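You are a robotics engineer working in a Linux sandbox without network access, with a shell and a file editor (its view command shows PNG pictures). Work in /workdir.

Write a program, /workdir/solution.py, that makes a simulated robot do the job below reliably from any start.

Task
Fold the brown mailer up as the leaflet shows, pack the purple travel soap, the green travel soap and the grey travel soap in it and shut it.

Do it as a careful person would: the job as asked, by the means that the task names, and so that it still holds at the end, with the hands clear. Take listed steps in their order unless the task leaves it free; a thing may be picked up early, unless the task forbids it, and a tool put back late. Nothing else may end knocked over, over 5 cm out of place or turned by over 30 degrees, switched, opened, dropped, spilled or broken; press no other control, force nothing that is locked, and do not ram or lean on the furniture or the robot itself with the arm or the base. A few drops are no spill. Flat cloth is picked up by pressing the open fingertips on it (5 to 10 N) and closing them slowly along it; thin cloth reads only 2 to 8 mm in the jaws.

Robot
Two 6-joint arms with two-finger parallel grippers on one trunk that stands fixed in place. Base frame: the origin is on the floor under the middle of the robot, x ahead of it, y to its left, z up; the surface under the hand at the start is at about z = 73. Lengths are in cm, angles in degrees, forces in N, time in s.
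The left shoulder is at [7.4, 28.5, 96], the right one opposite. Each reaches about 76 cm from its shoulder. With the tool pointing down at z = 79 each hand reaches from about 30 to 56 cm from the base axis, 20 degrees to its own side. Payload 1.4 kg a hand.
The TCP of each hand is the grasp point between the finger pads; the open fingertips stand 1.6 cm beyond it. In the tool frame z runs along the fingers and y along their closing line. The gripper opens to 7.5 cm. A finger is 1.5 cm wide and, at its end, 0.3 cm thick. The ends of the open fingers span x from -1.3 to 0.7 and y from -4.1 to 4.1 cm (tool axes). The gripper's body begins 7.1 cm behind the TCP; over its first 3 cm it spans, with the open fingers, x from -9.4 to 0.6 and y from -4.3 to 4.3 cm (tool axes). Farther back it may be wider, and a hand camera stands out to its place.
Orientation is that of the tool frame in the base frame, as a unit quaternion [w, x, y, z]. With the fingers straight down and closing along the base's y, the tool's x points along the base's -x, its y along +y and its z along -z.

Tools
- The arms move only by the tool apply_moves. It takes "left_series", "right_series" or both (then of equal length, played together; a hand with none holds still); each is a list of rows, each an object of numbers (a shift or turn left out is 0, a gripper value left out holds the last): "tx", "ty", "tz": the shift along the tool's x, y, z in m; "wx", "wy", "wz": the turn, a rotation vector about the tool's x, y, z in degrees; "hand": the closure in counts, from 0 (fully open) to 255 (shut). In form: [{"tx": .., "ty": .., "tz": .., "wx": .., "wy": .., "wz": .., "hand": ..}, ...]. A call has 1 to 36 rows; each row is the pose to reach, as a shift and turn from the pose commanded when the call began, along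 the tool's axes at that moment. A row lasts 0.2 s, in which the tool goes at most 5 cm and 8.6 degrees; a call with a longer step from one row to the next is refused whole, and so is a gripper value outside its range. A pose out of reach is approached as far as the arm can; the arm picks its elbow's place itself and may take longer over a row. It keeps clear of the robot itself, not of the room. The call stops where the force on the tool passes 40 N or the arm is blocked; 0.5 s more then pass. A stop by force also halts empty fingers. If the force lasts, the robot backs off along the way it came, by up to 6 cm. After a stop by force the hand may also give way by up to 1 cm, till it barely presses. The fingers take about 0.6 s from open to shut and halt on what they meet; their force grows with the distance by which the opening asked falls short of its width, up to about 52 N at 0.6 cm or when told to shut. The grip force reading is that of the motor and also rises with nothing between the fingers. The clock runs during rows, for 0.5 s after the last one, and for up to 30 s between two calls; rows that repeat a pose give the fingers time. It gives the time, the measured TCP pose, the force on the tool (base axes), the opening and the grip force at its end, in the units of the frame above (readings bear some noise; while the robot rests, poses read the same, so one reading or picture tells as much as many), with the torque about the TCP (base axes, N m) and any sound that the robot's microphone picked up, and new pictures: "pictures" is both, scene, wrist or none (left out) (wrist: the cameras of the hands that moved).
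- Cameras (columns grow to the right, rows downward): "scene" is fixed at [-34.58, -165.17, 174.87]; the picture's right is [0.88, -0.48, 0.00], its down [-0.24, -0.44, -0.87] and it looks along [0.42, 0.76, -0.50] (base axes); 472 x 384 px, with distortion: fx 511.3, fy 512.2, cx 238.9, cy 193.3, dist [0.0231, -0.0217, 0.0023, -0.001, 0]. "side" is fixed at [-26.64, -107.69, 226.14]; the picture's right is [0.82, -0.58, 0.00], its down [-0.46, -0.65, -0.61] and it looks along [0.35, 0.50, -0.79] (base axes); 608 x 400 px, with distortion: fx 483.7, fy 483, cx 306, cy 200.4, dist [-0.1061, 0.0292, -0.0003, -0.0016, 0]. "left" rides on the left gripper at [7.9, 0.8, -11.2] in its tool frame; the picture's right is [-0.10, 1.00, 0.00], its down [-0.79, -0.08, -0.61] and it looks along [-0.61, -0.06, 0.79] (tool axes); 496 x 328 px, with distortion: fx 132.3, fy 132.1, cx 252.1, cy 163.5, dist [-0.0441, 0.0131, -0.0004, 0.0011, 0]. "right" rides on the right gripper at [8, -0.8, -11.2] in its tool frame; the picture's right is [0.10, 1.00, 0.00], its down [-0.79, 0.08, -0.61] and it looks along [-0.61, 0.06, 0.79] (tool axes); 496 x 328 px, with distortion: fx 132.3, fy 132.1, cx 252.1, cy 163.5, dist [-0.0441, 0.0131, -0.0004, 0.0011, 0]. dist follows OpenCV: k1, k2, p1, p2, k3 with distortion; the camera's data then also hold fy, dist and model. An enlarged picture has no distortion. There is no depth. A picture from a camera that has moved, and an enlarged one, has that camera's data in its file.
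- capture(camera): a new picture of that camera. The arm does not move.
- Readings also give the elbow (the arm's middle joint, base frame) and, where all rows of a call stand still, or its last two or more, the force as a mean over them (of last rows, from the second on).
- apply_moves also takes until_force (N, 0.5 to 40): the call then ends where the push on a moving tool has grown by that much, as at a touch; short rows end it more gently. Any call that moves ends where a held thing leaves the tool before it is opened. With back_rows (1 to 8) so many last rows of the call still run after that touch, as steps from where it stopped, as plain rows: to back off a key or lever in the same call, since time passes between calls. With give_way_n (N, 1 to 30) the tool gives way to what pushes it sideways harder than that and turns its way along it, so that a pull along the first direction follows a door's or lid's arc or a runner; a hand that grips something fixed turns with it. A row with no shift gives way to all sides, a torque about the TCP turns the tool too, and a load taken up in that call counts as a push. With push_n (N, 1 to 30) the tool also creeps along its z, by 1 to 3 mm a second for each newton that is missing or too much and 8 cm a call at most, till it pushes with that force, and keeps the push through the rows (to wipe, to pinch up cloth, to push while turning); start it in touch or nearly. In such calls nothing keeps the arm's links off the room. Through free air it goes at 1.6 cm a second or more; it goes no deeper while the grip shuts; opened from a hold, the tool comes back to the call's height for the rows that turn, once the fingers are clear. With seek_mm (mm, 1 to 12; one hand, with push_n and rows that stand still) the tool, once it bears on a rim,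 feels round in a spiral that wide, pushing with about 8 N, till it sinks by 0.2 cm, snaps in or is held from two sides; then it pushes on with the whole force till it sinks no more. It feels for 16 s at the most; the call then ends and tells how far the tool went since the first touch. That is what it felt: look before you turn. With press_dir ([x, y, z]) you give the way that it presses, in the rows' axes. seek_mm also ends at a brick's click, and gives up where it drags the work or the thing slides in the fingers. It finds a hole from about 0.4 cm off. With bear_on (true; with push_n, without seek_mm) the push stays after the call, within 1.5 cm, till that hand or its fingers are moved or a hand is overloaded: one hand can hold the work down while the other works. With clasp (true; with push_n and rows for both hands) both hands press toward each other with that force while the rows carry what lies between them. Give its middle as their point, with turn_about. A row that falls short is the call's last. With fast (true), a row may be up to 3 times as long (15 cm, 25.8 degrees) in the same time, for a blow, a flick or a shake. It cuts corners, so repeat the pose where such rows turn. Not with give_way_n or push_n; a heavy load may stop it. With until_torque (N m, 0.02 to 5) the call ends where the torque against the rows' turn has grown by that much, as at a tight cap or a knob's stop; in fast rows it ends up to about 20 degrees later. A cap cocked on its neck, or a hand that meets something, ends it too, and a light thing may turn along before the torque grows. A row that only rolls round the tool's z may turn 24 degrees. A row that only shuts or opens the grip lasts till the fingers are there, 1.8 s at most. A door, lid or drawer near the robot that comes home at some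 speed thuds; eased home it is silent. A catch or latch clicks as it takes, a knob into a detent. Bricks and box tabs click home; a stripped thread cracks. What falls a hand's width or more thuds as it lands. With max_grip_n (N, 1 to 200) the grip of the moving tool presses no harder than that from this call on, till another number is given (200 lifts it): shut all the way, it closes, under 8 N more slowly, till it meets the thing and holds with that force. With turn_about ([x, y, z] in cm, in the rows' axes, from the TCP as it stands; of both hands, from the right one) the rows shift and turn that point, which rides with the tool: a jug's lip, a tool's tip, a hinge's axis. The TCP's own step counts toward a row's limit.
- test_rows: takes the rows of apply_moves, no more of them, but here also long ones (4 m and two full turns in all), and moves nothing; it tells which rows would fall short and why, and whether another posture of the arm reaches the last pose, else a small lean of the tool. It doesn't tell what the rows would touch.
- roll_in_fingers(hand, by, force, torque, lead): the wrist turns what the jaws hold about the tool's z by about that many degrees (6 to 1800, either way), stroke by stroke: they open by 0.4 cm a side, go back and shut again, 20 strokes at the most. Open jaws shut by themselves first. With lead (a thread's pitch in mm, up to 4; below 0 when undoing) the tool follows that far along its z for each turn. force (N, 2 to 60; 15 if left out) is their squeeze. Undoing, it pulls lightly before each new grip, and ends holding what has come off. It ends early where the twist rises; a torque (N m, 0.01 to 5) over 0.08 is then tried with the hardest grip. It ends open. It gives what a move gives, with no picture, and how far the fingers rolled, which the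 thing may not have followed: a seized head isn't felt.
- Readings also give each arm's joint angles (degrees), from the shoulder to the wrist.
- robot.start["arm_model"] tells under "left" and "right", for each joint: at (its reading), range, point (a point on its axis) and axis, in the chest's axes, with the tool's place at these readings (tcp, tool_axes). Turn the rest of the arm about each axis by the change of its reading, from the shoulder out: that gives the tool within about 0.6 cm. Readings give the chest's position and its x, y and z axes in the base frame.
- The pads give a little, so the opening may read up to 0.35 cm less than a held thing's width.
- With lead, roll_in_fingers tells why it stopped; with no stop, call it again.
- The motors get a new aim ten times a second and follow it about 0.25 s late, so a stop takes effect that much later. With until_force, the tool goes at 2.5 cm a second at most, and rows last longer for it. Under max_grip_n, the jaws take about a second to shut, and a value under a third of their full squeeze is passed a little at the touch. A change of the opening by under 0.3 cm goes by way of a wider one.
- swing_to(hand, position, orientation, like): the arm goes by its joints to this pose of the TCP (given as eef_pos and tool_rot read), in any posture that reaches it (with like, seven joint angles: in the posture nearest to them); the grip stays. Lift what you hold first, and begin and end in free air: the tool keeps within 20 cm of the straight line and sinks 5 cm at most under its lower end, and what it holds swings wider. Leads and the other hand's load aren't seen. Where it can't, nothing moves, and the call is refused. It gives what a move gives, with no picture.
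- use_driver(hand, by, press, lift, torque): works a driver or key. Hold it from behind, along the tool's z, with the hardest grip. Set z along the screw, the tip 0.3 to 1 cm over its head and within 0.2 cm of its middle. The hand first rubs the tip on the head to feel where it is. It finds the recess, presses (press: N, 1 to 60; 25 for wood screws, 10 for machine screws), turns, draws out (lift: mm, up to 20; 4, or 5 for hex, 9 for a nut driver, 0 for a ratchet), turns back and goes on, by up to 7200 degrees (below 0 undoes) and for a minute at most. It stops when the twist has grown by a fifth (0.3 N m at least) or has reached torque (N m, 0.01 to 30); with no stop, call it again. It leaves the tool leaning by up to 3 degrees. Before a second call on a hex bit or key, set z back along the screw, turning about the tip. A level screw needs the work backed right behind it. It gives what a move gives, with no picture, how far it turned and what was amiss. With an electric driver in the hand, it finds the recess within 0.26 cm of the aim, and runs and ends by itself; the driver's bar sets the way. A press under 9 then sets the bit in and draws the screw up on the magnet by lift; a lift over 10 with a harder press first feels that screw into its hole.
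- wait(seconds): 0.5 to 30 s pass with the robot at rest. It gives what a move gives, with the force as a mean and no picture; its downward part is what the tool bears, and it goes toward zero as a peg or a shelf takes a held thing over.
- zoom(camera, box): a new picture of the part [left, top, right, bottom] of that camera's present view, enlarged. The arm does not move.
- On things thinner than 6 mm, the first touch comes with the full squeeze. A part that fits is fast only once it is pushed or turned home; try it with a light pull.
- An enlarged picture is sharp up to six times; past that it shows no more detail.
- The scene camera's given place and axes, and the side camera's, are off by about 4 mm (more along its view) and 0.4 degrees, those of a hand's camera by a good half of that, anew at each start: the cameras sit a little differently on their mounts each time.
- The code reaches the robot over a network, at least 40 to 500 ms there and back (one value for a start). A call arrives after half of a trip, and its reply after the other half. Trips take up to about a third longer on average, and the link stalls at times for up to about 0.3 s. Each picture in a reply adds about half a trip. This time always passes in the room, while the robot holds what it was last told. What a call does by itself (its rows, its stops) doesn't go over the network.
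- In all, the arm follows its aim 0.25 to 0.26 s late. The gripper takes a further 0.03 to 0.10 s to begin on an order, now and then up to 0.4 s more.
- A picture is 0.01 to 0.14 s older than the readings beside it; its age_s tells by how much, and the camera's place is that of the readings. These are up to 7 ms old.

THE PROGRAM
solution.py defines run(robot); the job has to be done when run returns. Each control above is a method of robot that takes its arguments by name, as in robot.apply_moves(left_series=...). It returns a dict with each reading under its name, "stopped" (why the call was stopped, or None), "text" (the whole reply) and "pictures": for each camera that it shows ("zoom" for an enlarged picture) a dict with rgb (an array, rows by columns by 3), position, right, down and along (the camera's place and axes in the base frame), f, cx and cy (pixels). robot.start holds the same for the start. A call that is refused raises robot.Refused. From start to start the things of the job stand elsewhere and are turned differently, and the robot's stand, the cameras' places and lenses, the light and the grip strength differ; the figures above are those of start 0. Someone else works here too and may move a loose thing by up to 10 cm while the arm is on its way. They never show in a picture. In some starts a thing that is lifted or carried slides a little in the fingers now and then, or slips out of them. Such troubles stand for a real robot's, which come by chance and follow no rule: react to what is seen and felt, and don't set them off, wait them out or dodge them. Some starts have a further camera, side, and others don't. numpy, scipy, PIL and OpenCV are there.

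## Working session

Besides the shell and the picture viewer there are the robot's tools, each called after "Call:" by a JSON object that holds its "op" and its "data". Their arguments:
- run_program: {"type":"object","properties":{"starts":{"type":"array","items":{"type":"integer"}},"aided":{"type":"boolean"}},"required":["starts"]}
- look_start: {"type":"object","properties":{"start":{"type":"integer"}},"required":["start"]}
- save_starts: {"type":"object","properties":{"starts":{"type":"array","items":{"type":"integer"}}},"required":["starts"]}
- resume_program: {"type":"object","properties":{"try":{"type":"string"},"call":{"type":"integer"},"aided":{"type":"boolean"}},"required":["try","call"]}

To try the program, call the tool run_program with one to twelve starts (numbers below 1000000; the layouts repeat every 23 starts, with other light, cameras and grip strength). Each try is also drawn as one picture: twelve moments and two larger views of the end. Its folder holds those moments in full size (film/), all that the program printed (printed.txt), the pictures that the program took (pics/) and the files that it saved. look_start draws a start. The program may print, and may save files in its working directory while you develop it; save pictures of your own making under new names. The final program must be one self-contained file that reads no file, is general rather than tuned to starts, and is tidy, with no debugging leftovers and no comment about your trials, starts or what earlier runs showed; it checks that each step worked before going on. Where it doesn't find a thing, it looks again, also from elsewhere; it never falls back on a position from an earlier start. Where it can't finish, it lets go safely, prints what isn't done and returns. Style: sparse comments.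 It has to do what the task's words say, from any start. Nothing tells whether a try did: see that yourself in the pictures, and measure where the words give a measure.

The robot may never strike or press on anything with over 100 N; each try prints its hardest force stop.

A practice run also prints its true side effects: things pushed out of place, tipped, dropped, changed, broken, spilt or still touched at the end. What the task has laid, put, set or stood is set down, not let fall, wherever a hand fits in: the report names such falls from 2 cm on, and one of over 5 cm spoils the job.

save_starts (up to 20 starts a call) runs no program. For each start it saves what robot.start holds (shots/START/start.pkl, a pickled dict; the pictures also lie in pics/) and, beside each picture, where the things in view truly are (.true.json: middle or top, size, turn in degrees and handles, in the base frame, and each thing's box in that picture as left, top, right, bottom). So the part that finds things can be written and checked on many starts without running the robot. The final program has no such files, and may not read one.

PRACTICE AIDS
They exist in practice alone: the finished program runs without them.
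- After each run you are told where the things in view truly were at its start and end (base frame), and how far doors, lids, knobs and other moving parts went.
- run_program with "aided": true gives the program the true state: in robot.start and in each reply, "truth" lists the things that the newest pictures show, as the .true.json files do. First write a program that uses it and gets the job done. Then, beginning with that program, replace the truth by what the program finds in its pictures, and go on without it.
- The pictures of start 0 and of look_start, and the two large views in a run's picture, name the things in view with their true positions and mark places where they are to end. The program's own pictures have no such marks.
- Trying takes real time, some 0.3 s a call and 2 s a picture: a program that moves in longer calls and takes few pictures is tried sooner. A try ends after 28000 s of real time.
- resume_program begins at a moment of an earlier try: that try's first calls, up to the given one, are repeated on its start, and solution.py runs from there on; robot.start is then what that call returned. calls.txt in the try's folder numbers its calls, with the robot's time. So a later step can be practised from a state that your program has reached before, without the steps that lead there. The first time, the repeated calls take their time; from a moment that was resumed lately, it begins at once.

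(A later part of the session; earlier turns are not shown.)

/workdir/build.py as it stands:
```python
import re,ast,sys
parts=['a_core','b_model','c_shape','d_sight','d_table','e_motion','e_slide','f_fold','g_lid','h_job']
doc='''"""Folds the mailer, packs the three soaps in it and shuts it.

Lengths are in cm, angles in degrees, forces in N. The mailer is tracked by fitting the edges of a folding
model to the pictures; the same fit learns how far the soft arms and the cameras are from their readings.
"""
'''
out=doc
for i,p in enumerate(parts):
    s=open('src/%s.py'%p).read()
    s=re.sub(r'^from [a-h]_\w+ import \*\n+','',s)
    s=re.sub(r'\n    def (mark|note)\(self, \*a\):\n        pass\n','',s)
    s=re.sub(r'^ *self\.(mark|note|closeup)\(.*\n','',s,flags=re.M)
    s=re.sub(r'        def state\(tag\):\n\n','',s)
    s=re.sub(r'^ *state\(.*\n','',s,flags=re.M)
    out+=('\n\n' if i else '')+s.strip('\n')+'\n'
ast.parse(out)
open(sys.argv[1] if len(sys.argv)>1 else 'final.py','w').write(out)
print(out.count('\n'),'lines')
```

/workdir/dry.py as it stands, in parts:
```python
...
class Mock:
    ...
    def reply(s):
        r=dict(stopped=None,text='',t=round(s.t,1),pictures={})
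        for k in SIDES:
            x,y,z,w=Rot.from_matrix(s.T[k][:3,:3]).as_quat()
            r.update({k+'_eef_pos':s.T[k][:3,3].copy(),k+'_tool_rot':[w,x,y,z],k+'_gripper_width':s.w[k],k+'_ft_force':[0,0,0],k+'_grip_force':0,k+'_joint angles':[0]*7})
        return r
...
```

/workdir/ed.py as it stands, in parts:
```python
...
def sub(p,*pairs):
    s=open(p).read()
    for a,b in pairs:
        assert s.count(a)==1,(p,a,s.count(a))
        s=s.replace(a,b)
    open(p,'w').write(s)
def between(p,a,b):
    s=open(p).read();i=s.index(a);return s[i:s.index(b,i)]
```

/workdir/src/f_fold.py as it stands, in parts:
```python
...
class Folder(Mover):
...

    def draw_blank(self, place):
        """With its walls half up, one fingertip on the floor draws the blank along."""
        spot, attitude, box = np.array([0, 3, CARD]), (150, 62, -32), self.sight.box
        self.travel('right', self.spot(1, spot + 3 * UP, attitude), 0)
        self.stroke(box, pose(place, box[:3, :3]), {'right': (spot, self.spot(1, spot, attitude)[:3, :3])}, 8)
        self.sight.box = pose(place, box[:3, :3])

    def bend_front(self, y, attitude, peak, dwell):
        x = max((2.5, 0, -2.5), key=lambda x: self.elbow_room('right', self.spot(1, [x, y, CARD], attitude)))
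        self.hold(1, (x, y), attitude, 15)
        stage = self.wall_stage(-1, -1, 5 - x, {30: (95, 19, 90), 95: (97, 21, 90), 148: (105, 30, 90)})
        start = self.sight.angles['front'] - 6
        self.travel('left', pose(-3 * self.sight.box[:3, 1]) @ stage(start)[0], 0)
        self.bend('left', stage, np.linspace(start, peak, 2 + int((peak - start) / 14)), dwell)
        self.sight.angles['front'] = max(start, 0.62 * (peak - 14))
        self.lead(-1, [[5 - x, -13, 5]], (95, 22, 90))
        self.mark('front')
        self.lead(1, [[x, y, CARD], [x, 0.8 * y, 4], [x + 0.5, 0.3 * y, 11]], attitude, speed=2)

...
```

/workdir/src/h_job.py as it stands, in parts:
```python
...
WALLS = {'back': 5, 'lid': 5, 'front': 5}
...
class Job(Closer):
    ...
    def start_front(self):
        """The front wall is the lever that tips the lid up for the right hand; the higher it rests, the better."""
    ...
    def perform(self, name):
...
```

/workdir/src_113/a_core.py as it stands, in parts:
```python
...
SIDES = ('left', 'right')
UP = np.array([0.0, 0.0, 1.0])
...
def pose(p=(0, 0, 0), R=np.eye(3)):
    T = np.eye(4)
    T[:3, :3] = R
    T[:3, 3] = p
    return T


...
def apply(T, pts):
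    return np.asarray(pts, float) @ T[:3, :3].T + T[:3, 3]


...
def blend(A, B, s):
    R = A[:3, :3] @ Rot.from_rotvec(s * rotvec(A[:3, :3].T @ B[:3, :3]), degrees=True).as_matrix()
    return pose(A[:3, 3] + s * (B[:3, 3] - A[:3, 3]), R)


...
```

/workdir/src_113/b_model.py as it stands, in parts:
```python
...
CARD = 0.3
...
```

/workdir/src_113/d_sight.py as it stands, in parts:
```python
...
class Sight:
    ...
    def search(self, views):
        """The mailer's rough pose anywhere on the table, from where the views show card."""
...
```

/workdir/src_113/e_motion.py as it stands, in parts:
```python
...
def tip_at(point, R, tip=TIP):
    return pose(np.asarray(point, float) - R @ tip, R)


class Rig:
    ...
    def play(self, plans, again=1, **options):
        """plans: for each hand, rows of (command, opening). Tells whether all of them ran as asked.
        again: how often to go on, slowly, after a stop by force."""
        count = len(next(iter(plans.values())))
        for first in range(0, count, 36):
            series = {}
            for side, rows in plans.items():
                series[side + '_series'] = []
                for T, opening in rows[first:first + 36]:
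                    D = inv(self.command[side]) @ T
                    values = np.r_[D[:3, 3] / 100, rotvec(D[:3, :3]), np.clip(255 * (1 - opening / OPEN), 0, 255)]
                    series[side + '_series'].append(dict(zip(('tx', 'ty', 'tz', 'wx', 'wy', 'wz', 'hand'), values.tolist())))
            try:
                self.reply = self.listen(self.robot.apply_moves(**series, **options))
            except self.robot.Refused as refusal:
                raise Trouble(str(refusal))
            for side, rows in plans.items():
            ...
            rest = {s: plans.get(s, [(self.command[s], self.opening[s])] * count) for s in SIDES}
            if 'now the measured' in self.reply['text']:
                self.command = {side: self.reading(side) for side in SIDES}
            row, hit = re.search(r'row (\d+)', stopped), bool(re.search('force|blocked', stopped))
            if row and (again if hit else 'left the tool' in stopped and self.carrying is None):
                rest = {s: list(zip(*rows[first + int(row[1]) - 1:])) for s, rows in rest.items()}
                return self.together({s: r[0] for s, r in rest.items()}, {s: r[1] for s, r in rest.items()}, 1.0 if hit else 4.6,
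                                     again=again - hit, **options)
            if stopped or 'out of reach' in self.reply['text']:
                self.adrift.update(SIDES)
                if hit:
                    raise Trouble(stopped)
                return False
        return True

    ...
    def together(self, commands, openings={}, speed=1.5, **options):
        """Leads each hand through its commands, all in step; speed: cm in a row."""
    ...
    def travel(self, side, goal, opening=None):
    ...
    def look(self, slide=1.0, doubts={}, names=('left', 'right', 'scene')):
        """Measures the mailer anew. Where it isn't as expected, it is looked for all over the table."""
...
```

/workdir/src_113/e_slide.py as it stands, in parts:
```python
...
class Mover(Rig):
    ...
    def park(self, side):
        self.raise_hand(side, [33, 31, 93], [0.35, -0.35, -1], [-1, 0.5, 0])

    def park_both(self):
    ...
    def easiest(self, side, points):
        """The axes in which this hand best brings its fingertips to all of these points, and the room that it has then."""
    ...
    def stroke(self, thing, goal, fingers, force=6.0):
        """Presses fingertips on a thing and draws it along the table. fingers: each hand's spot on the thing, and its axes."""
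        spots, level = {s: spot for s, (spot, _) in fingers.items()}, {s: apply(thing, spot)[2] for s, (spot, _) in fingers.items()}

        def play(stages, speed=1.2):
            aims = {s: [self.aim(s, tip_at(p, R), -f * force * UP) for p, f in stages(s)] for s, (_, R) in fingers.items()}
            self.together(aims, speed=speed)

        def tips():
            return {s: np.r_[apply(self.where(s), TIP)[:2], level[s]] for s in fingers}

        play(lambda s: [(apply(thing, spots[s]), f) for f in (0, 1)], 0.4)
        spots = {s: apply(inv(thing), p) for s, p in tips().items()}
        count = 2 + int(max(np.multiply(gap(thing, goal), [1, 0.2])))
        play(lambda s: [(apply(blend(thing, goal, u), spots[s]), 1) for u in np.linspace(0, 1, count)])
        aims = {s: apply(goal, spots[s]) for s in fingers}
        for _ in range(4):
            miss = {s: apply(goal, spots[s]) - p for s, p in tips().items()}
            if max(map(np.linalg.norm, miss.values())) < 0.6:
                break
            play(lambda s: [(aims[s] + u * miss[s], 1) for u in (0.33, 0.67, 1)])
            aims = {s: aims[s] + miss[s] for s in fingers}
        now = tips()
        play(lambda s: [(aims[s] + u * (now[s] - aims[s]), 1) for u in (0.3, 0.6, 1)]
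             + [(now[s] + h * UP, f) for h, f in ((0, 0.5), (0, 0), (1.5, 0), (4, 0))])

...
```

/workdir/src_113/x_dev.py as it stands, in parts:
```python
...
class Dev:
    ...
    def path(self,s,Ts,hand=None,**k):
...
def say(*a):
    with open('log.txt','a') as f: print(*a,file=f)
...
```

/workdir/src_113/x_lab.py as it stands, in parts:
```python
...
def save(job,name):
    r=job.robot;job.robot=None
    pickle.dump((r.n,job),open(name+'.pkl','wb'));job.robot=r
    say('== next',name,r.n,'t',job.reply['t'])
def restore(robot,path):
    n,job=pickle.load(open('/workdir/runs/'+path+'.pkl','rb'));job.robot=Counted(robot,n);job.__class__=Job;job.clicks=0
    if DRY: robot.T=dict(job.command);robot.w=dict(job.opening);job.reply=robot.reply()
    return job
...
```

```bash
cd /workdir && python3 - <<'EOF'
from ed import *
old=between('src/f_fold.py','    def draw_blank','    def bend_front')
new='''    def draw_blank(self, place):
        """With its walls half up, one fingertip on the floor draws the blank along."""
        spot, box = np.array([0, 2, CARD]), self.sight.box
        self.park_both()
        side, R, _ = max(((s, *self.easiest(s, [apply(box, spot)])) for s in SIDES), key=lambda option: option[2])
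        self.travel(side, tip_at(apply(box, spot) + 3 * UP, R), 0)
        self.stroke(box, pose(place, box[:3, :3]), {side: (spot, R)}, 8)
        self.sight.box = pose(place, box[:3, :3])
        self.park(side)

'''
sub('src/f_fold.py',(old,new))
sub('src/e_motion.py',("""            for side, rows in plans.items():
                self.command[side], self.opening[side] = rows[first:first + 36][-1]
""","""            short = re.search(r'out of reach.*?row (\\d+)', self.reply['text'])
            for side, rows in plans.items():
                self.command[side], self.opening[side] = rows[first:first + (int(short[1]) if short else 36)][-1]
"""),("            if stopped or 'out of reach' in self.reply['text']:","            if stopped or short:"))
sub('src/e_slide.py',("            self.together(aims, speed=speed)\n","            return self.together(aims, speed=speed)\n"),
("""        play(lambda s: [(apply(blend(thing, goal, u), spots[s]), 1) for u in np.linspace(0, 1, count)])
        aims = {s: apply(goal, spots[s]) for s in fingers}
        for _ in range(4):
            miss = {s: apply(goal, spots[s]) - p for s, p in tips().items()}
            if max(map(np.linalg.norm, miss.values())) < 0.6:
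                break
            play(lambda s: [(aims[s] + u * miss[s], 1) for u in (0.33, 0.67, 1)])
            aims = {s: aims[s] + miss[s] for s in fingers}
        now = tips()
""","""        ran = play(lambda s: [(apply(blend(thing, goal, u), spots[s]), 1) for u in np.linspace(0, 1, count)])
        aims = {s: apply(goal, spots[s]) for s in fingers}
        for _ in range(4):
            miss = {s: apply(goal, spots[s]) - p for s, p in tips().items()}
            if not ran or max(map(np.linalg.norm, miss.values())) < 0.6:
                break
            ran = play(lambda s: [(aims[s] + u * miss[s], 1) for u in (0.33, 0.67, 1)])
            aims = {s: aims[s] + miss[s] for s in fingers}
        now = tips()
        aims = aims if ran else now
"""))
EOF
grep -h "out of reach" runs/*/log.txt | grep -v "out of reach, approached as far as the arm can: row [0-9]" | cut -c1-200 | head -3; grep -n "out of reach" dry.py
cat > solution.py <<'EOF'
import sys; sys.path.insert(0,'/workdir/src')
from x_lab import *
def run(robot):
    j=restore(robot,'114_start153/raise_back')
    LOUD.update(mark=False,note=False)
    j.draw_blank(j.sight.box[:3,3]+[2,7.5,0]);j.look(2.5,WALLS)
    LOUD.update(mark=True,note=False)
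    j.start_front()
    LOUD.update(mark=False)
    j.draw_blank(j.sight.box[:3,3]+[-6,-5,0]);j.look(2.5,WALLS)
    LOUD.update(mark=True)
    for name in ('raise_back',):
        save(j,name);j.perform(name)
    j.draw_blank(j.sight.box[:3,3]+[2,7.5,0]);j.look(2.5,WALLS)
    j.start_front()
    say('DONE')
EOF
```

```text
(no output)
```

Call:
{"op": "resume_program", "data": {"try": "114_start153", "call": 135, "aided": true}}

```text
start 153: the program ran to its end; ended at 470 s after 118 calls; force stops 0; side effects: none; picture: runs/118_start153/film.png
truly, at the start (base frame, cm): brown mailer middle [46.5, 14.8, 73.1], turned -125.0 degrees; travel soap middle [34.0, 35.4, 73.9], turned 109.0 degrees; brown mailer inside top [46.8, 14.5, 73.3], turned -125.0 degrees; travel soap middle [52.8, 43.6, 73.9], turned 165.0 degrees; travel soap middle [57.6, -22.9, 73.9], turned -29.0 degrees; brown mailer right inner wall middle [33.8, -3.1, 73.1], turned to 0.0 degrees (shut 90.0, open 0.0); brown mailer right wall top middle [36.1, 0.1, 73.1], turned to 0.0 degrees (shut 90.0, open 0.0); brown mailer right outer wall middle [38.4, 3.3, 73.1], turned to -0.0 degrees (shut 90.0, open 0.0); brown mailer right front ear middle [32.0, 9.8, 73.1], turned to -0.0 degrees (shut 90.0, open 0.0); brown mailer right back ear middle [46.6, -0.5, 73.1], turned to 0.0 degrees (shut 90.0, open 0.0); brown mailer front wall middle [39.1, 20.0, 73.1], turned to -0.0 degrees (shut 90.0, open 0.0); brown mailer left front ear middle [46.3, 30.0, 73.1], turned to -0.0 degrees (shut 90.0, open 0.0); brown mailer right lid wing middle [54.2, -5.3, 73.1], turned to 0.0 degrees (shut 90.0, open 0.0); brown mailer left outer wall middle [54.5, 26.2, 73.1], turned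 to -0.0 degrees (shut 90.0, open 0.0); brown mailer back wall middle [53.9, 9.5, 73.1], turned to -0.0 degrees (shut 90.0, open 0.0); brown mailer left wall top middle [56.8, 29.5, 73.1], turned to 0.0 degrees (shut 90.0, open 0.0)
truly, at the end (base frame, cm): brown mailer middle [41.6, 9.9, 73.1], turned -167.0 degrees; travel soap middle [36.5, 46.5, 73.9], turned 109.0 degrees; brown mailer inside top [41.7, 9.5, 73.3], turned -167.0 degrees; travel soap middle [52.9, 43.4, 73.9], turned 165.0 degrees; travel soap middle [59.3, -29.2, 73.9], turned -28.0 degrees; brown mailer front wall middle [39.7, 18.0, 75.3], turned to 35.7 degrees (shut 90.0, open 0.0); brown mailer lid middle [43.7, 0.8, 85.0], turned to -12.4 degrees (shut 90.0, open 0.0); brown mailer back wall middle [43.0, 3.8, 76.7], turned to 76.8 degrees (shut 90.0, open 0.0); brown mailer left front ear middle [51.8, 20.7, 75.2], turned to 0.4 degrees (shut 90.0, open 0.0); brown mailer right lid wing middle [32.0, -1.8, 84.9], turned to 0.9 degrees (shut 90.0, open 0.0); brown mailer right back ear middle [30.9, 1.0, 76.6], turned to -1.2 degrees (shut 90.0, open 0.0); brown mailer tuck flap middle [44.5, -2.9, 92.6], turned to -1.3 degrees (shut 90.0, open 0.0); brown mailer right front ear middle [27.6, 15.1, 75.2], turned to 1.0 degrees (shut 90.0, open 0.0); brown mailer right outer wall middle [27.9, 6.7, 73.2], turned to 0.0 degrees (shut 90.0, open 0.0); brown mailer left lid wing middle [55.3, 3.5, 84.9], turned to 0.0 degrees (shut 90.0, open 0.0); brown mailer right wall top middle [24.0, 5.9, 73.2], turned to -0.1 degrees (shut 90.0, open 0.0)
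truly, parts that move: brown mailer right inner wall turns from 90 (shut) to 0 (open) degrees: 0 at the start, 0 to 0 on the way, -0 at the end; brown mailer right wall top turns from 90 (shut) to 0 (open) degrees: 0 at the start, -0.1 to 0 on the way, -0.1 at the end; brown mailer right outer wall turns from 90 (shut) to 0 (open) degrees: -0 at the start, -0 to 0.6 on the way, 0 at the end; brown mailer right front ear turns from 90 (shut) to 0 (open) degrees: -0 at the start, -0 to 1.3 on the way, 1 at the end; brown mailer right back ear turns from 90 (shut) to 0 (open) degrees: 0 at the start, -13.1 to 1.4 on the way, -1.2 at the end; brown mailer front wall turns from 90 (shut) to 0 (open) degrees: -0 at the start, -0 to 64.8 on the way, 35.7 at the end; brown mailer left front ear turns from 90 (shut) to 0 (open) degrees: -0 at the start, -0 to 0.5 on the way, 0.4 at the end; brown mailer right lid wing turns from 90 (shut) to 0 (open) degrees: 0 at the start, 0 to 1.3 on the way, 0.9 at the end
```

```bash
cd /workdir && cp good_113.py solution.py; cut -c1-200 runs/118_start153/log.txt
```

```text
  look 144 [45.6 10.9] -171 true ([46.0, 10.9], -171.0) 0.89 front 27/27 back 1/?
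  look 155 [44.   7.8] -170 true ([44.3, 7.8], -170.0) 0.89 front 27/27 back 1/?
# 171 peak ([44.3, 7.8], -170.0, 0) {'front': 63}
# 174 front ([44.3, 7.8], -170.0, 0) {'front': 34}
  look 175 [44.   7.8] -171 true ([44.3, 7.8], -170.0) 0.84 front 36/34 back 1/0
  look 186 [39.9  4.2] -169 true ([40.2, 4.2], -169.0) 0.86 front 34/33 back 1/0
== next raise_back 189 t 335.1
# 195 under ([40.1, 4.9], -168.0, 20) {'front': 20}
      tip [ 1.4  15.66  2.48] F [-2.1 -1.6  0.8] w 0.0
# 200 holding ([40.2, 4.4], -168.0, 0) {'lid': 10, 'front': 26, 'back': 22}
      tip [ 0.88 -1.63  0.17] F [  0.2   0.1 -16.5] w 0.0
# 216 peak ([40.2, 4.4], -168.0, 0) {'back': 142, 'lid': -28, 'front': 26, 'ear_bR': -13, 'ear_bL': -13, 'tuck': -5}
  look 220 [40.   4.2] -168 true ([40.2, 4.4], -168.0) 0.80 front 27/26 back 81/80
  look 231 [41.4  9.8] -167 true ([41.6, 9.9], -167.0) 0.77 front 28/27 back 79/77
# 246 peak ([41.6, 9.9], -167.0, 0) {'front': 65, 'back': 77, 'lid': -12}
# 249 front ([41.6, 9.9], -167.0, 0) {'front': 36, 'back': 77, 'lid': -12}
  look 250 [41.3  9.6] -167 true ([41.6, 9.9], -167.0) 0.80 front 42/36 back 77/77
DONE
```

```bash
cd /workdir && export OMP_NUM_THREADS=1; (python3 dry2.py end 15 > /tmp/a.txt 2>&1 & python3 dry2.py end 3 > /tmp/b.txt 2>&1; wait); cut -c1-400 /tmp/a.txt /tmp/b.txt; python3 build.py solution.py && python3 lint.py solution.py && cp solution.py good_119.py && cp -r src src_119
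```

```text
15 t 639 cpu 20 AT [43.  6.] ; PRY (2.7, 0.6, 10) ; @press:112/bend/bend_front NEAR 0.7; DONE 336 639.4 
3 t 651 cpu 20 AT [43.  6.] ; PRY (2.7, 0.6, 10) ; @press:112/bend/bend_front NEAR 0.7; DONE 336 650.8 
2024 lines
default never given build_edges step 313
default never given build_patches step 334
default never given shows border 420
default never given bend limit 1315
default never given fold_ear peak 1390
longest 137
```

Call:
{"op": "run_program", "data": {"starts": [156,157,158,159,160,161,162,163,164,165,166,176]}}

```text
start 156: the program ran to its end; ended at 922 s after 512 calls; force stops 0; side effects: none; picture: runs/119_start156/film.png
truly, at the start (base frame, cm): brown mailer middle [50.0, 2.0, 73.1], turned 107.0 degrees; travel soap middle [45.3, 42.8, 73.9], turned 87.0 degrees; brown mailer inside top [49.6, 1.9, 73.3], turned 107.0 degrees; travel soap middle [60.7, 40.2, 73.9], turned -22.0 degrees; travel soap middle [53.9, -37.6, 73.9], turned 40.0 degrees; brown mailer left lid wing middle [36.4, -14.7, 73.1], turned to 0.0 degrees (shut 90.0, open 0.0); brown mailer lid middle [32.9, -3.3, 73.1], turned to -0.0 degrees (shut 90.0, open 0.0); brown mailer tuck flap middle [24.7, -5.8, 73.1], turned to -0.0 degrees (shut 90.0, open 0.0); brown mailer left back ear middle [45.2, -12.5, 73.1], turned to 0.0 degrees (shut 90.0, open 0.0); brown mailer back wall middle [41.4, -0.7, 73.1], turned to -0.0 degrees (shut 90.0, open 0.0); brown mailer right lid wing middle [29.4, 8.1, 73.1], turned to 0.0 degrees (shut 90.0, open 0.0); brown mailer left outer wall middle [54.2, -11.4, 73.1], turned to -0.0 degrees (shut 90.0, open 0.0); brown mailer right back ear middle [37.9, 11.2, 73.1], turned to 0.0 degrees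 (shut 90.0, open 0.0); brown mailer left wall top middle [55.3, -15.2, 73.1], turned to 0.0 degrees (shut 90.0, open 0.0); brown mailer left inner wall middle [56.5, -19.0, 73.1], turned to 0.0 degrees (shut 90.0, open 0.0); brown mailer right outer wall middle [45.9, 15.4, 73.1], turned to -0.0 degrees (shut 90.0, open 0.0)
truly, at the end (base frame, cm): brown mailer middle [39.2, 0.6, 73.1], turned -90.0 degrees; travel soap middle [39.1, 0.4, 74.2], turned -91.0 degrees; brown mailer inside top [39.6, 0.6, 73.3], turned -90.0 degrees; travel soap middle [39.1, 0.1, 76.0], turned -91.0 degrees; travel soap middle [39.5, 0.9, 77.8], turned 88.0 degrees; brown mailer right wall top middle [39.2, -9.4, 80.4], turned to 92.6 degrees (shut 90.0, open 0.0); brown mailer left wall top middle [39.2, 10.6, 80.4], turned to 91.2 degrees (shut 90.0, open 0.0); brown mailer right front ear middle [36.2, -9.4, 76.7], turned to 89.5 degrees (shut 90.0, open 0.0); brown mailer left front ear middle [36.2, 10.6, 76.7], turned to 89.5 degrees (shut 90.0, open 0.0); brown mailer right outer wall middle [39.2, -9.7, 76.8], turned to 89.6 degrees (shut 90.0, open 0.0); brown mailer left outer wall middle [39.2, 11.0, 76.8], turned to 89.6 degrees (shut 90.0, open 0.0); brown mailer right inner wall middle [39.2, -9.0, 76.8], turned to 86.9 degrees (shut 90.0, open 0.0); brown mailer right lid wing middle [39.4, -8.5, 77.5], turned to 92.7 degrees (shut 90.0, open 0.0); brown mailer left lid wing middle [39.4, 9.8, 77.5], turned to 89.2 degrees (shut 90.0, open 0.0); brown mailer left inner wall middle [39.2, 10.2, 76.8], turned to 88.3 degrees (shut 90.0, open 0.0); brown mailer right back ear middle [42.1, -9.4, 76.6], turned to 89.5 degrees (shut 90.0, open 0.0)
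truly, parts that move: brown mailer left lid wing turns from 90 (shut) to 0 (open) degrees: 0 at the start, -2.9 to 171.5 on the way, 89.2 at the end; brown mailer lid turns from 90 (shut) to 0 (open) degrees: -0 at the start, -20.6 to 91.5 on the way, 91.5 at the end; brown mailer tuck flap turns from 90 (shut) to 0 (open) degrees: -0 at the start, -4.8 to 129.4 on the way, 88.2 at the end; brown mailer left back ear turns from 90 (shut) to 0 (open) degrees: 0 at the start, -10.1 to 140.5 on the way, 89.5 at the end; brown mailer back wall turns from 90 (shut) to 0 (open) degrees: -0 at the start, -0.5 to 140 on the way, 91 at the end; brown mailer right lid wing turns from 90 (shut) to 0 (open) degrees: 0 at the start, 0 to 168.2 on the way, 92.7 at the end; brown mailer left outer wall turns from 90 (shut) to 0 (open) degrees: -0 at the start, -0.2 to 90.3 on the way, 89.6 at the end; brown mailer right back ear turns from 90 (shut) to 0 (open) degrees: 0 at the start, -10.1 to 146.9 on the way, 89.5 at the end
The mailer is folded, packed and shut.

start 157: the program ran to its end; ended at 1001 s after 565 calls; force stops 0; side effects: none; picture: runs/119_start157/film.png
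truly, at the start (base frame, cm): brown mailer middle [51.5, -10.0, 73.1], turned 60.0 degrees; travel soap middle [43.5, 33.2, 73.9], turned 54.0 degrees; brown mailer inside top [51.2, -9.8, 73.3], turned 60.0 degrees; travel soap middle [70.5, 32.4, 73.9], turned 46.0 degrees; travel soap middle [44.1, -59.2, 73.9], turned -77.0 degrees; brown mailer left back ear middle [37.6, -16.4, 73.1], turned to 0.0 degrees (shut 90.0, open 0.0); brown mailer left lid wing middle [30.1, -11.5, 73.1], turned to 0.0 degrees (shut 90.0, open 0.0); brown mailer left outer wall middle [44.6, -22.2, 73.1], turned to -0.0 degrees (shut 90.0, open 0.0); brown mailer back wall middle [43.6, -5.5, 73.1], turned to -0.0 degrees (shut 90.0, open 0.0); brown mailer left wall top middle [42.6, -25.6, 73.1], turned to 0.0 degrees (shut 90.0, open 0.0); brown mailer tuck flap middle [28.5, 3.1, 73.1], turned to -0.0 degrees (shut 90.0, open 0.0); brown mailer right lid wing middle [41.8, 9.2, 73.1], turned to 0.0 degrees (shut 90.0, open 0.0); brown mailer lid middle [35.9, -1.1, 73.1], turned to -0.0 degrees (shut 90.0, open 0.0); brown mailer left inner wall middle [40.7, -29.0, 73.1], turned to 0.0 degrees (shut 90.0, open 0.0); brown mailer left front ear middle [53.1, -25.2, 73.1], turned to -0.0 degrees (shut 90.0, open 0.0); brown mailer right back ear middle [49.9, 5.2, 73.1], turned to 0.0 degrees (shut 90.0, open 0.0)
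truly, at the end (base frame, cm): brown mailer middle [41.0, 0.2, 73.1], turned -91.0 degrees; brown mailer inside top [41.4, 0.2, 73.3], turned -91.0 degrees; travel soap middle [41.4, 0.0, 76.0], turned -90.0 degrees; travel soap middle [41.3, 0.1, 77.8], turned 88.0 degrees; brown mailer left wall top middle [41.2, 10.2, 80.4], turned to 92.0 degrees (shut 90.0, open 0.0); brown mailer left front ear middle [38.2, 10.3, 76.7], turned to 89.5 degrees (shut 90.0, open 0.0); brown mailer right wall top middle [40.7, -9.8, 80.4], turned to 92.1 degrees (shut 90.0, open 0.0); brown mailer left outer wall middle [41.3, 10.6, 76.8], turned to 89.6 degrees (shut 90.0, open 0.0); brown mailer left lid wing middle [41.5, 9.4, 77.5], turned to 89.2 degrees (shut 90.0, open 0.0); brown mailer left inner wall middle [41.2, 9.8, 76.8], turned to 87.5 degrees (shut 90.0, open 0.0); brown mailer right front ear middle [37.7, -9.7, 76.7], turned to 89.5 degrees (shut 90.0, open 0.0); brown mailer right outer wall middle [40.7, -10.1, 76.8], turned to 89.6 degrees (shut 90.0, open 0.0); brown mailer right inner wall middle [40.7, -9.4, 76.8], turned to 87.3 degrees (shut 90.0, open 0.0); brown mailer right lid wing middle [41.0, -9.0, 77.5], turned to 90.1 degrees (shut 90.0, open 0.0); brown mailer lid middle [41.0, 0.2, 80.2], turned to 91.7 degrees (shut 90.0, open 0.0); brown mailer front wall middle [35.5, 0.3, 76.8], turned to 89.2 degrees (shut 90.0, open 0.0)
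truly, parts that move: brown mailer left back ear turns from 90 (shut) to 0 (open) degrees: 0 at the start, -6.3 to 153.4 on the way, 89.5 at the end; brown mailer left lid wing turns from 90 (shut) to 0 (open) degrees: 0 at the start, -0.1 to 170.5 on the way, 89.2 at the end; brown mailer left outer wall turns from 90 (shut) to 0 (open) degrees: -0 at the start, -0 to 90.3 on the way, 89.6 at the end; brown mailer back wall turns from 90 (shut) to 0 (open) degrees: -0 at the start, -0.5 to 138.2 on the way, 90.9 at the end; brown mailer left wall top turns from 90 (shut) to 0 (open) degrees: 0 at the start, 0 to 93.6 on the way, 92 at the end; brown mailer tuck flap turns from 90 (shut) to 0 (open) degrees: -0 at the start, -5.6 to 129.9 on the way, 88 at the end; brown mailer right lid wing turns from 90 (shut) to 0 (open) degrees: 0 at the start, 0 to 169.7 on the way, 90.1 at the end; brown mailer lid turns from 90 (shut) to 0 (open) degrees: -0 at the start, -18.7 to 91.7 on the way, 91.7 at the end
The mailer is folded, packed and shut.

start 158: the program ran to its end; ended at 1077 s after 524 calls; force stops 0; side effects: none; picture: runs/119_start158/film.png
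truly, at the start (base frame, cm): brown mailer middle [37.2, 8.3, 73.1], turned -112.0 degrees; travel soap middle [33.3, 41.9, 73.9], turned -38.0 degrees; brown mailer inside top [37.5, 8.2, 73.3], turned -112.0 degrees; travel soap middle [54.0, 49.4, 73.9], turned 132.0 degrees; travel soap middle [40.3, -29.1, 73.9], turned 109.0 degrees; brown mailer right front ear middle [24.2, 0.2, 73.1], turned to -0.0 degrees (shut 90.0, open 0.0); brown mailer right outer wall middle [31.8, -4.6, 73.1], turned to -0.0 degrees (shut 90.0, open 0.0); brown mailer right wall top middle [30.3, -8.3, 73.1], turned to 0.0 degrees (shut 90.0, open 0.0); brown mailer right inner wall middle [28.8, -11.9, 73.1], turned to 0.0 degrees (shut 90.0, open 0.0); brown mailer left front ear middle [33.6, 23.2, 73.1], turned to -0.0 degrees (shut 90.0, open 0.0); brown mailer right back ear middle [40.7, -6.5, 73.1], turned to 0.0 degrees (shut 90.0, open 0.0); brown mailer front wall middle [28.8, 11.7, 73.1], turned to -0.0 degrees (shut 90.0, open 0.0); brown mailer left inner wall middle [45.5, 28.6, 73.1], turned to 0.0 degrees (shut 90.0, open 0.0); brown mailer left wall top middle [44.0, 25.0, 73.1], turned to 0.0 degrees (shut 90.0, open 0.0); brown mailer left outer wall middle [42.5, 21.3, 73.1], turned to -0.0 degrees (shut 90.0, open 0.0); brown mailer back wall middle [45.5, 4.9, 73.1], turned to -0.0 degrees (shut 90.0, open 0.0)
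truly, at the end (base frame, cm): brown mailer middle [40.9, 1.6, 73.1], turned -91.0 degrees; travel soap middle [40.9, 1.2, 74.2], turned -90.0 degrees; brown mailer inside top [41.3, 1.6, 73.3], turned -91.0 degrees; travel soap middle [41.2, 1.0, 76.0], turned 90.0 degrees; travel soap middle [40.9, 1.7, 77.8], turned -92.0 degrees; brown mailer left wall top middle [41.1, 11.6, 80.4], turned to 90.7 degrees (shut 90.0, open 0.0); brown mailer right wall top middle [40.8, -8.4, 80.4], turned to 92.2 degrees (shut 90.0, open 0.0); brown mailer left front ear middle [38.0, 11.7, 76.7], turned to 89.5 degrees (shut 90.0, open 0.0); brown mailer left outer wall middle [41.1, 12.0, 76.8], turned to 89.6 degrees (shut 90.0, open 0.0); brown mailer left lid wing middle [41.3, 10.9, 77.5], turned to 89.2 degrees (shut 90.0, open 0.0); brown mailer left inner wall middle [41.1, 11.3, 76.8], turned to 88.7 degrees (shut 90.0, open 0.0); brown mailer right front ear middle [37.7, -8.3, 76.7], turned to 89.5 degrees (shut 90.0, open 0.0); brown mailer right outer wall middle [40.8, -8.7, 76.8], turned to 89.6 degrees (shut 90.0, open 0.0); brown mailer left back ear middle [44.0, 11.6, 76.6], turned to 89.5 degrees (shut 90.0, open 0.0); brown mailer right inner wall middle [40.8, -8.0, 76.8], turned to 87.2 degrees (shut 90.0, open 0.0); brown mailer right lid wing middle [41.0, -7.5, 77.5], turned to 91.8 degrees (shut 90.0, open 0.0)
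truly, parts that move: brown mailer right front ear turns from 90 (shut) to 0 (open) degrees: -0 at the start, -16.2 to 154.5 on the way, 89.5 at the end; brown mailer right outer wall turns from 90 (shut) to 0 (open) degrees: -0 at the start, -0 to 90.3 on the way, 89.6 at the end; brown mailer right wall top turns from 90 (shut) to 0 (open) degrees: 0 at the start, -0.1 to 99 on the way, 92.2 at the end; brown mailer right inner wall turns from 90 (shut) to 0 (open) degrees: 0 at the start, -0.1 to 102.7 on the way, 87.2 at the end; brown mailer left front ear turns from 90 (shut) to 0 (open) degrees: -0 at the start, -16.2 to 162.7 on the way, 89.5 at the end; brown mailer right back ear turns from 90 (shut) to 0 (open) degrees: 0 at the start, -5.3 to 141.2 on the way, 89.5 at the end; brown mailer front wall turns from 90 (shut) to 0 (open) degrees: -0 at the start, -0 to 142.5 on the way, 89.2 at the end; brown mailer left inner wall turns from 90 (shut) to 0 (open) degrees: 0 at the start, 0 to 111.5 on the way, 88.7 at the end
The mailer is folded, packed and shut.

start 159: the program ran to its end; ended at 1019 s after 549 calls; force stops 0; side effects: none; picture: runs/119_start159/film.png
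truly, at the start (base frame, cm): brown mailer middle [51.0, -18.3, 73.1], turned 60.0 degrees; travel soap middle [30.8, 16.0, 73.9], turned 2.0 degrees; brown mailer inside top [50.7, -18.1, 73.3], turned 60.0 degrees; travel soap middle [43.7, 22.2, 73.9], turned 20.0 degrees; travel soap middle [32.6, -41.5, 73.9], turned 131.0 degrees; brown mailer left wall top middle [42.2, -34.0, 73.1], turned to 0.0 degrees (shut 90.0, open 0.0); brown mailer left outer wall middle [44.1, -30.5, 73.1], turned to -0.0 degrees (shut 90.0, open 0.0); brown mailer left inner wall middle [40.2, -37.4, 73.1], turned to 0.0 degrees (shut 90.0, open 0.0); brown mailer left back ear middle [37.2, -24.7, 73.1], turned to 0.0 degrees (shut 90.0, open 0.0); brown mailer left front ear middle [52.7, -33.5, 73.1], turned to -0.0 degrees (shut 90.0, open 0.0); brown mailer left lid wing middle [29.6, -19.9, 73.1], turned to 0.0 degrees (shut 90.0, open 0.0); brown mailer back wall middle [43.2, -13.9, 73.1], turned to -0.0 degrees (shut 90.0, open 0.0); brown mailer tuck flap middle [28.0, -5.3, 73.1], turned to -0.0 degrees (shut 90.0, open 0.0); brown mailer front wall middle [58.9, -22.8, 73.1], turned to -0.0 degrees (shut 90.0, open 0.0); brown mailer lid middle [35.4, -9.5, 73.1], turned to -0.0 degrees (shut 90.0, open 0.0); brown mailer right lid wing middle [41.4, 0.8, 73.1], turned to 0.0 degrees (shut 90.0, open 0.0)
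truly, at the end (base frame, cm): brown mailer middle [40.4, 0.8, 73.1], turned -91.0 degrees; travel soap middle [40.7, 0.6, 76.0], turned -93.0 degrees; brown mailer inside top [40.8, 0.8, 73.3], turned -91.0 degrees; travel soap middle [40.9, 0.5, 74.2], turned -89.0 degrees; travel soap middle [40.7, 0.8, 77.8], turned -92.0 degrees; brown mailer left wall top middle [40.6, 10.8, 80.4], turned to 90.6 degrees (shut 90.0, open 0.0); brown mailer left front ear middle [37.6, 10.9, 76.7], turned to 89.5 degrees (shut 90.0, open 0.0); brown mailer right wall top middle [40.3, -9.2, 80.4], turned to 92.0 degrees (shut 90.0, open 0.0); brown mailer left outer wall middle [40.6, 11.2, 76.8], turned to 89.6 degrees (shut 90.0, open 0.0); brown mailer left lid wing middle [40.8, 10.0, 77.5], turned to 89.2 degrees (shut 90.0, open 0.0); brown mailer left inner wall middle [40.6, 10.5, 76.9], turned to 88.8 degrees (shut 90.0, open 0.0); brown mailer right front ear middle [37.2, -9.1, 76.7], turned to 89.5 degrees (shut 90.0, open 0.0); brown mailer left back ear middle [43.5, 10.8, 76.6], turned to 89.5 degrees (shut 90.0, open 0.0); brown mailer right outer wall middle [40.3, -9.5, 76.8], turned to 89.6 degrees (shut 90.0, open 0.0); brown mailer right lid wing middle [40.5, -8.4, 77.5], turned to 89.4 degrees (shut 90.0, open 0.0); brown mailer right inner wall middle [40.3, -8.8, 76.8], turned to 87.5 degrees (shut 90.0, open 0.0)
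truly, parts that move: brown mailer left wall top turns from 90 (shut) to 0 (open) degrees: 0 at the start, -0.1 to 92.4 on the way, 90.6 at the end; brown mailer left outer wall turns from 90 (shut) to 0 (open) degrees: -0 at the start, -0 to 90.3 on the way, 89.6 at the end; brown mailer left inner wall turns from 90 (shut) to 0 (open) degrees: 0 at the start, 0 to 115.8 on the way, 88.8 at the end; brown mailer left back ear turns from 90 (shut) to 0 (open) degrees: 0 at the start, -9 to 154.4 on the way, 89.5 at the end; brown mailer left front ear turns from 90 (shut) to 0 (open) degrees: -0 at the start, -24.4 to 161.4 on the way, 89.5 at the end; brown mailer left lid wing turns from 90 (shut) to 0 (open) degrees: 0 at the start, -0.7 to 169.1 on the way, 89.2 at the end; brown mailer back wall turns from 90 (shut) to 0 (open) degrees: -0 at the start, -0.5 to 139.5 on the way, 90.9 at the end; brown mailer tuck flap turns from 90 (shut) to 0 (open) degrees: -0 at the start, -4.5 to 126.2 on the way, 88 at the end
The mailer is folded, packed and shut.

start 160: the program ran to its end; ended at 976 s after 485 calls; force stops 0; side effects: none; picture: runs/119_start160/film.png
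truly, at the start (base frame, cm): brown mailer middle [34.9, -7.8, 73.1], turned -154.0 degrees; travel soap middle [32.5, 23.6, 73.9], turned -159.0 degrees; brown mailer inside top [35.1, -8.2, 73.3], turned -154.0 degrees; travel soap middle [54.9, 36.5, 73.9], turned 106.0 degrees; travel soap middle [29.1, -41.1, 73.9], turned 120.0 degrees; brown mailer back wall middle [38.9, -15.9, 73.1], turned to -0.0 degrees (shut 90.0, open 0.0); brown mailer lid middle [42.9, -23.9, 73.1], turned to -0.0 degrees (shut 90.0, open 0.0); brown mailer right back ear middle [27.8, -21.3, 73.1], turned to 0.0 degrees (shut 90.0, open 0.0); brown mailer right lid wing middle [32.2, -29.1, 73.1], turned to 0.0 degrees (shut 90.0, open 0.0); brown mailer tuck flap middle [46.6, -31.6, 73.1], turned to -0.0 degrees (shut 90.0, open 0.0); brown mailer right outer wall middle [22.4, -14.0, 73.1], turned to -0.0 degrees (shut 90.0, open 0.0); brown mailer left back ear middle [50.0, -10.3, 73.1], turned to 0.0 degrees (shut 90.0, open 0.0); brown mailer left lid wing middle [53.5, -18.6, 73.1], turned to 0.0 degrees (shut 90.0, open 0.0); brown mailer right wall top middle [18.8, -15.7, 73.1], turned to -0.0 degrees (shut 90.0, open 0.0); brown mailer front wall middle [31.0, 0.3, 73.1], turned to -0.0 degrees (shut 90.0, open 0.0); brown mailer left front ear middle [42.1, 5.7, 73.1], turned to -0.0 degrees (shut 90.0, open 0.0)
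truly, at the end (base frame, cm): brown mailer middle [40.9, 0.4, 73.1], turned -92.0 degrees; travel soap middle [41.6, 0.0, 74.2], turned 89.0 degrees; brown mailer inside top [41.3, 0.4, 73.3], turned -92.0 degrees; travel soap middle [41.5, 0.1, 76.0], turned 89.0 degrees; travel soap middle [41.3, 0.1, 77.8], turned -92.0 degrees; brown mailer left wall top middle [41.3, 10.5, 80.4], turned to 91.3 degrees (shut 90.0, open 0.0); brown mailer left front ear middle [38.2, 10.5, 76.7], turned to 89.5 degrees (shut 90.0, open 0.0); brown mailer right wall top middle [40.6, -9.6, 80.4], turned to 91.4 degrees (shut 90.0, open 0.0); brown mailer left outer wall middle [41.3, 10.8, 76.8], turned to 89.6 degrees (shut 90.0, open 0.0); brown mailer left inner wall middle [41.2, 10.1, 76.8], turned to 88.2 degrees (shut 90.0, open 0.0); brown mailer left lid wing middle [41.5, 9.6, 77.5], turned to 90.7 degrees (shut 90.0, open 0.0); brown mailer right front ear middle [37.5, -9.5, 76.7], turned to 89.5 degrees (shut 90.0, open 0.0); brown mailer right outer wall middle [40.6, -9.9, 76.8], turned to 89.6 degrees (shut 90.0, open 0.0); brown mailer left back ear middle [44.2, 10.3, 76.6], turned to 89.5 degrees (shut 90.0, open 0.0); brown mailer right lid wing middle [40.9, -8.8, 77.5], turned to 89.2 degrees (shut 90.0, open 0.0); brown mailer right back ear middle [43.5, -9.7, 76.6], turned to 89.5 degrees (shut 90.0, open 0.0)
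truly, parts that move: brown mailer back wall turns from 90 (shut) to 0 (open) degrees: -0 at the start, -0.5 to 141.5 on the way, 90.8 at the end; brown mailer lid turns from 90 (shut) to 0 (open) degrees: -0 at the start, -26.9 to 91.8 on the way, 91.7 at the end; brown mailer right back ear turns from 90 (shut) to 0 (open) degrees: 0 at the start, -13.2 to 142.9 on the way, 89.5 at the end; brown mailer right lid wing turns from 90 (shut) to 0 (open) degrees: 0 at the start, 0 to 165.2 on the way, 89.2 at the end; brown mailer tuck flap turns from 90 (shut) to 0 (open) degrees: -0 at the start, -4.9 to 126.6 on the way, 87.9 at the end; brown mailer right outer wall turns from 90 (shut) to 0 (open) degrees: -0 at the start, -0 to 90.3 on the way, 89.6 at the end; brown mailer left back ear turns from 90 (shut) to 0 (open) degrees: 0 at the start, -13.2 to 154 on the way, 89.5 at the end; brown mailer left lid wing turns from 90 (shut) to 0 (open) degrees: 0 at the start, 0 to 168.1 on the way, 90.7 at the end
The mailer is folded, packed and shut.

start 161: the program ran to its end; ended at 841 s after 469 calls; force stops 0; side effects: none; picture: runs/119_start161/film.png
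truly, at the start (base frame, cm): brown mailer middle [37.0, -14.1, 73.1], turned -120.0 degrees; travel soap middle [26.4, 22.5, 73.9], turned 124.0 degrees; brown mailer inside top [37.3, -14.3, 73.3], turned -120.0 degrees; travel soap middle [52.2, 17.6, 73.9], turned -81.0 degrees; travel soap middle [30.6, -50.7, 73.9], turned 1.0 degrees; brown mailer left front ear middle [35.5, 1.1, 73.1], turned to -0.0 degrees (shut 90.0, open 0.0); brown mailer right outer wall middle [29.9, -26.1, 73.1], turned to -0.0 degrees (shut 90.0, open 0.0); brown mailer right wall top middle [27.9, -29.6, 73.1], turned to 0.0 degrees (shut 90.0, open 0.0); brown mailer front wall middle [29.2, -9.5, 73.1], turned to -0.0 degrees (shut 90.0, open 0.0); brown mailer right front ear middle [23.0, -20.3, 73.1], turned to -0.0 degrees (shut 90.0, open 0.0); brown mailer right back ear middle [38.4, -29.2, 73.1], turned to 0.0 degrees (shut 90.0, open 0.0); brown mailer right inner wall middle [25.9, -33.0, 73.1], turned to 0.0 degrees (shut 90.0, open 0.0); brown mailer back wall middle [44.8, -18.6, 73.1], turned to -0.0 degrees (shut 90.0, open 0.0); brown mailer left outer wall middle [44.0, -2.0, 73.1], turned to -0.0 degrees (shut 90.0, open 0.0); brown mailer left wall top middle [46.0, 1.5, 73.1], turned to 0.0 degrees (shut 90.0, open 0.0); brown mailer right lid wing middle [46.4, -33.3, 73.1], turned to 0.0 degrees (shut 90.0, open 0.0)
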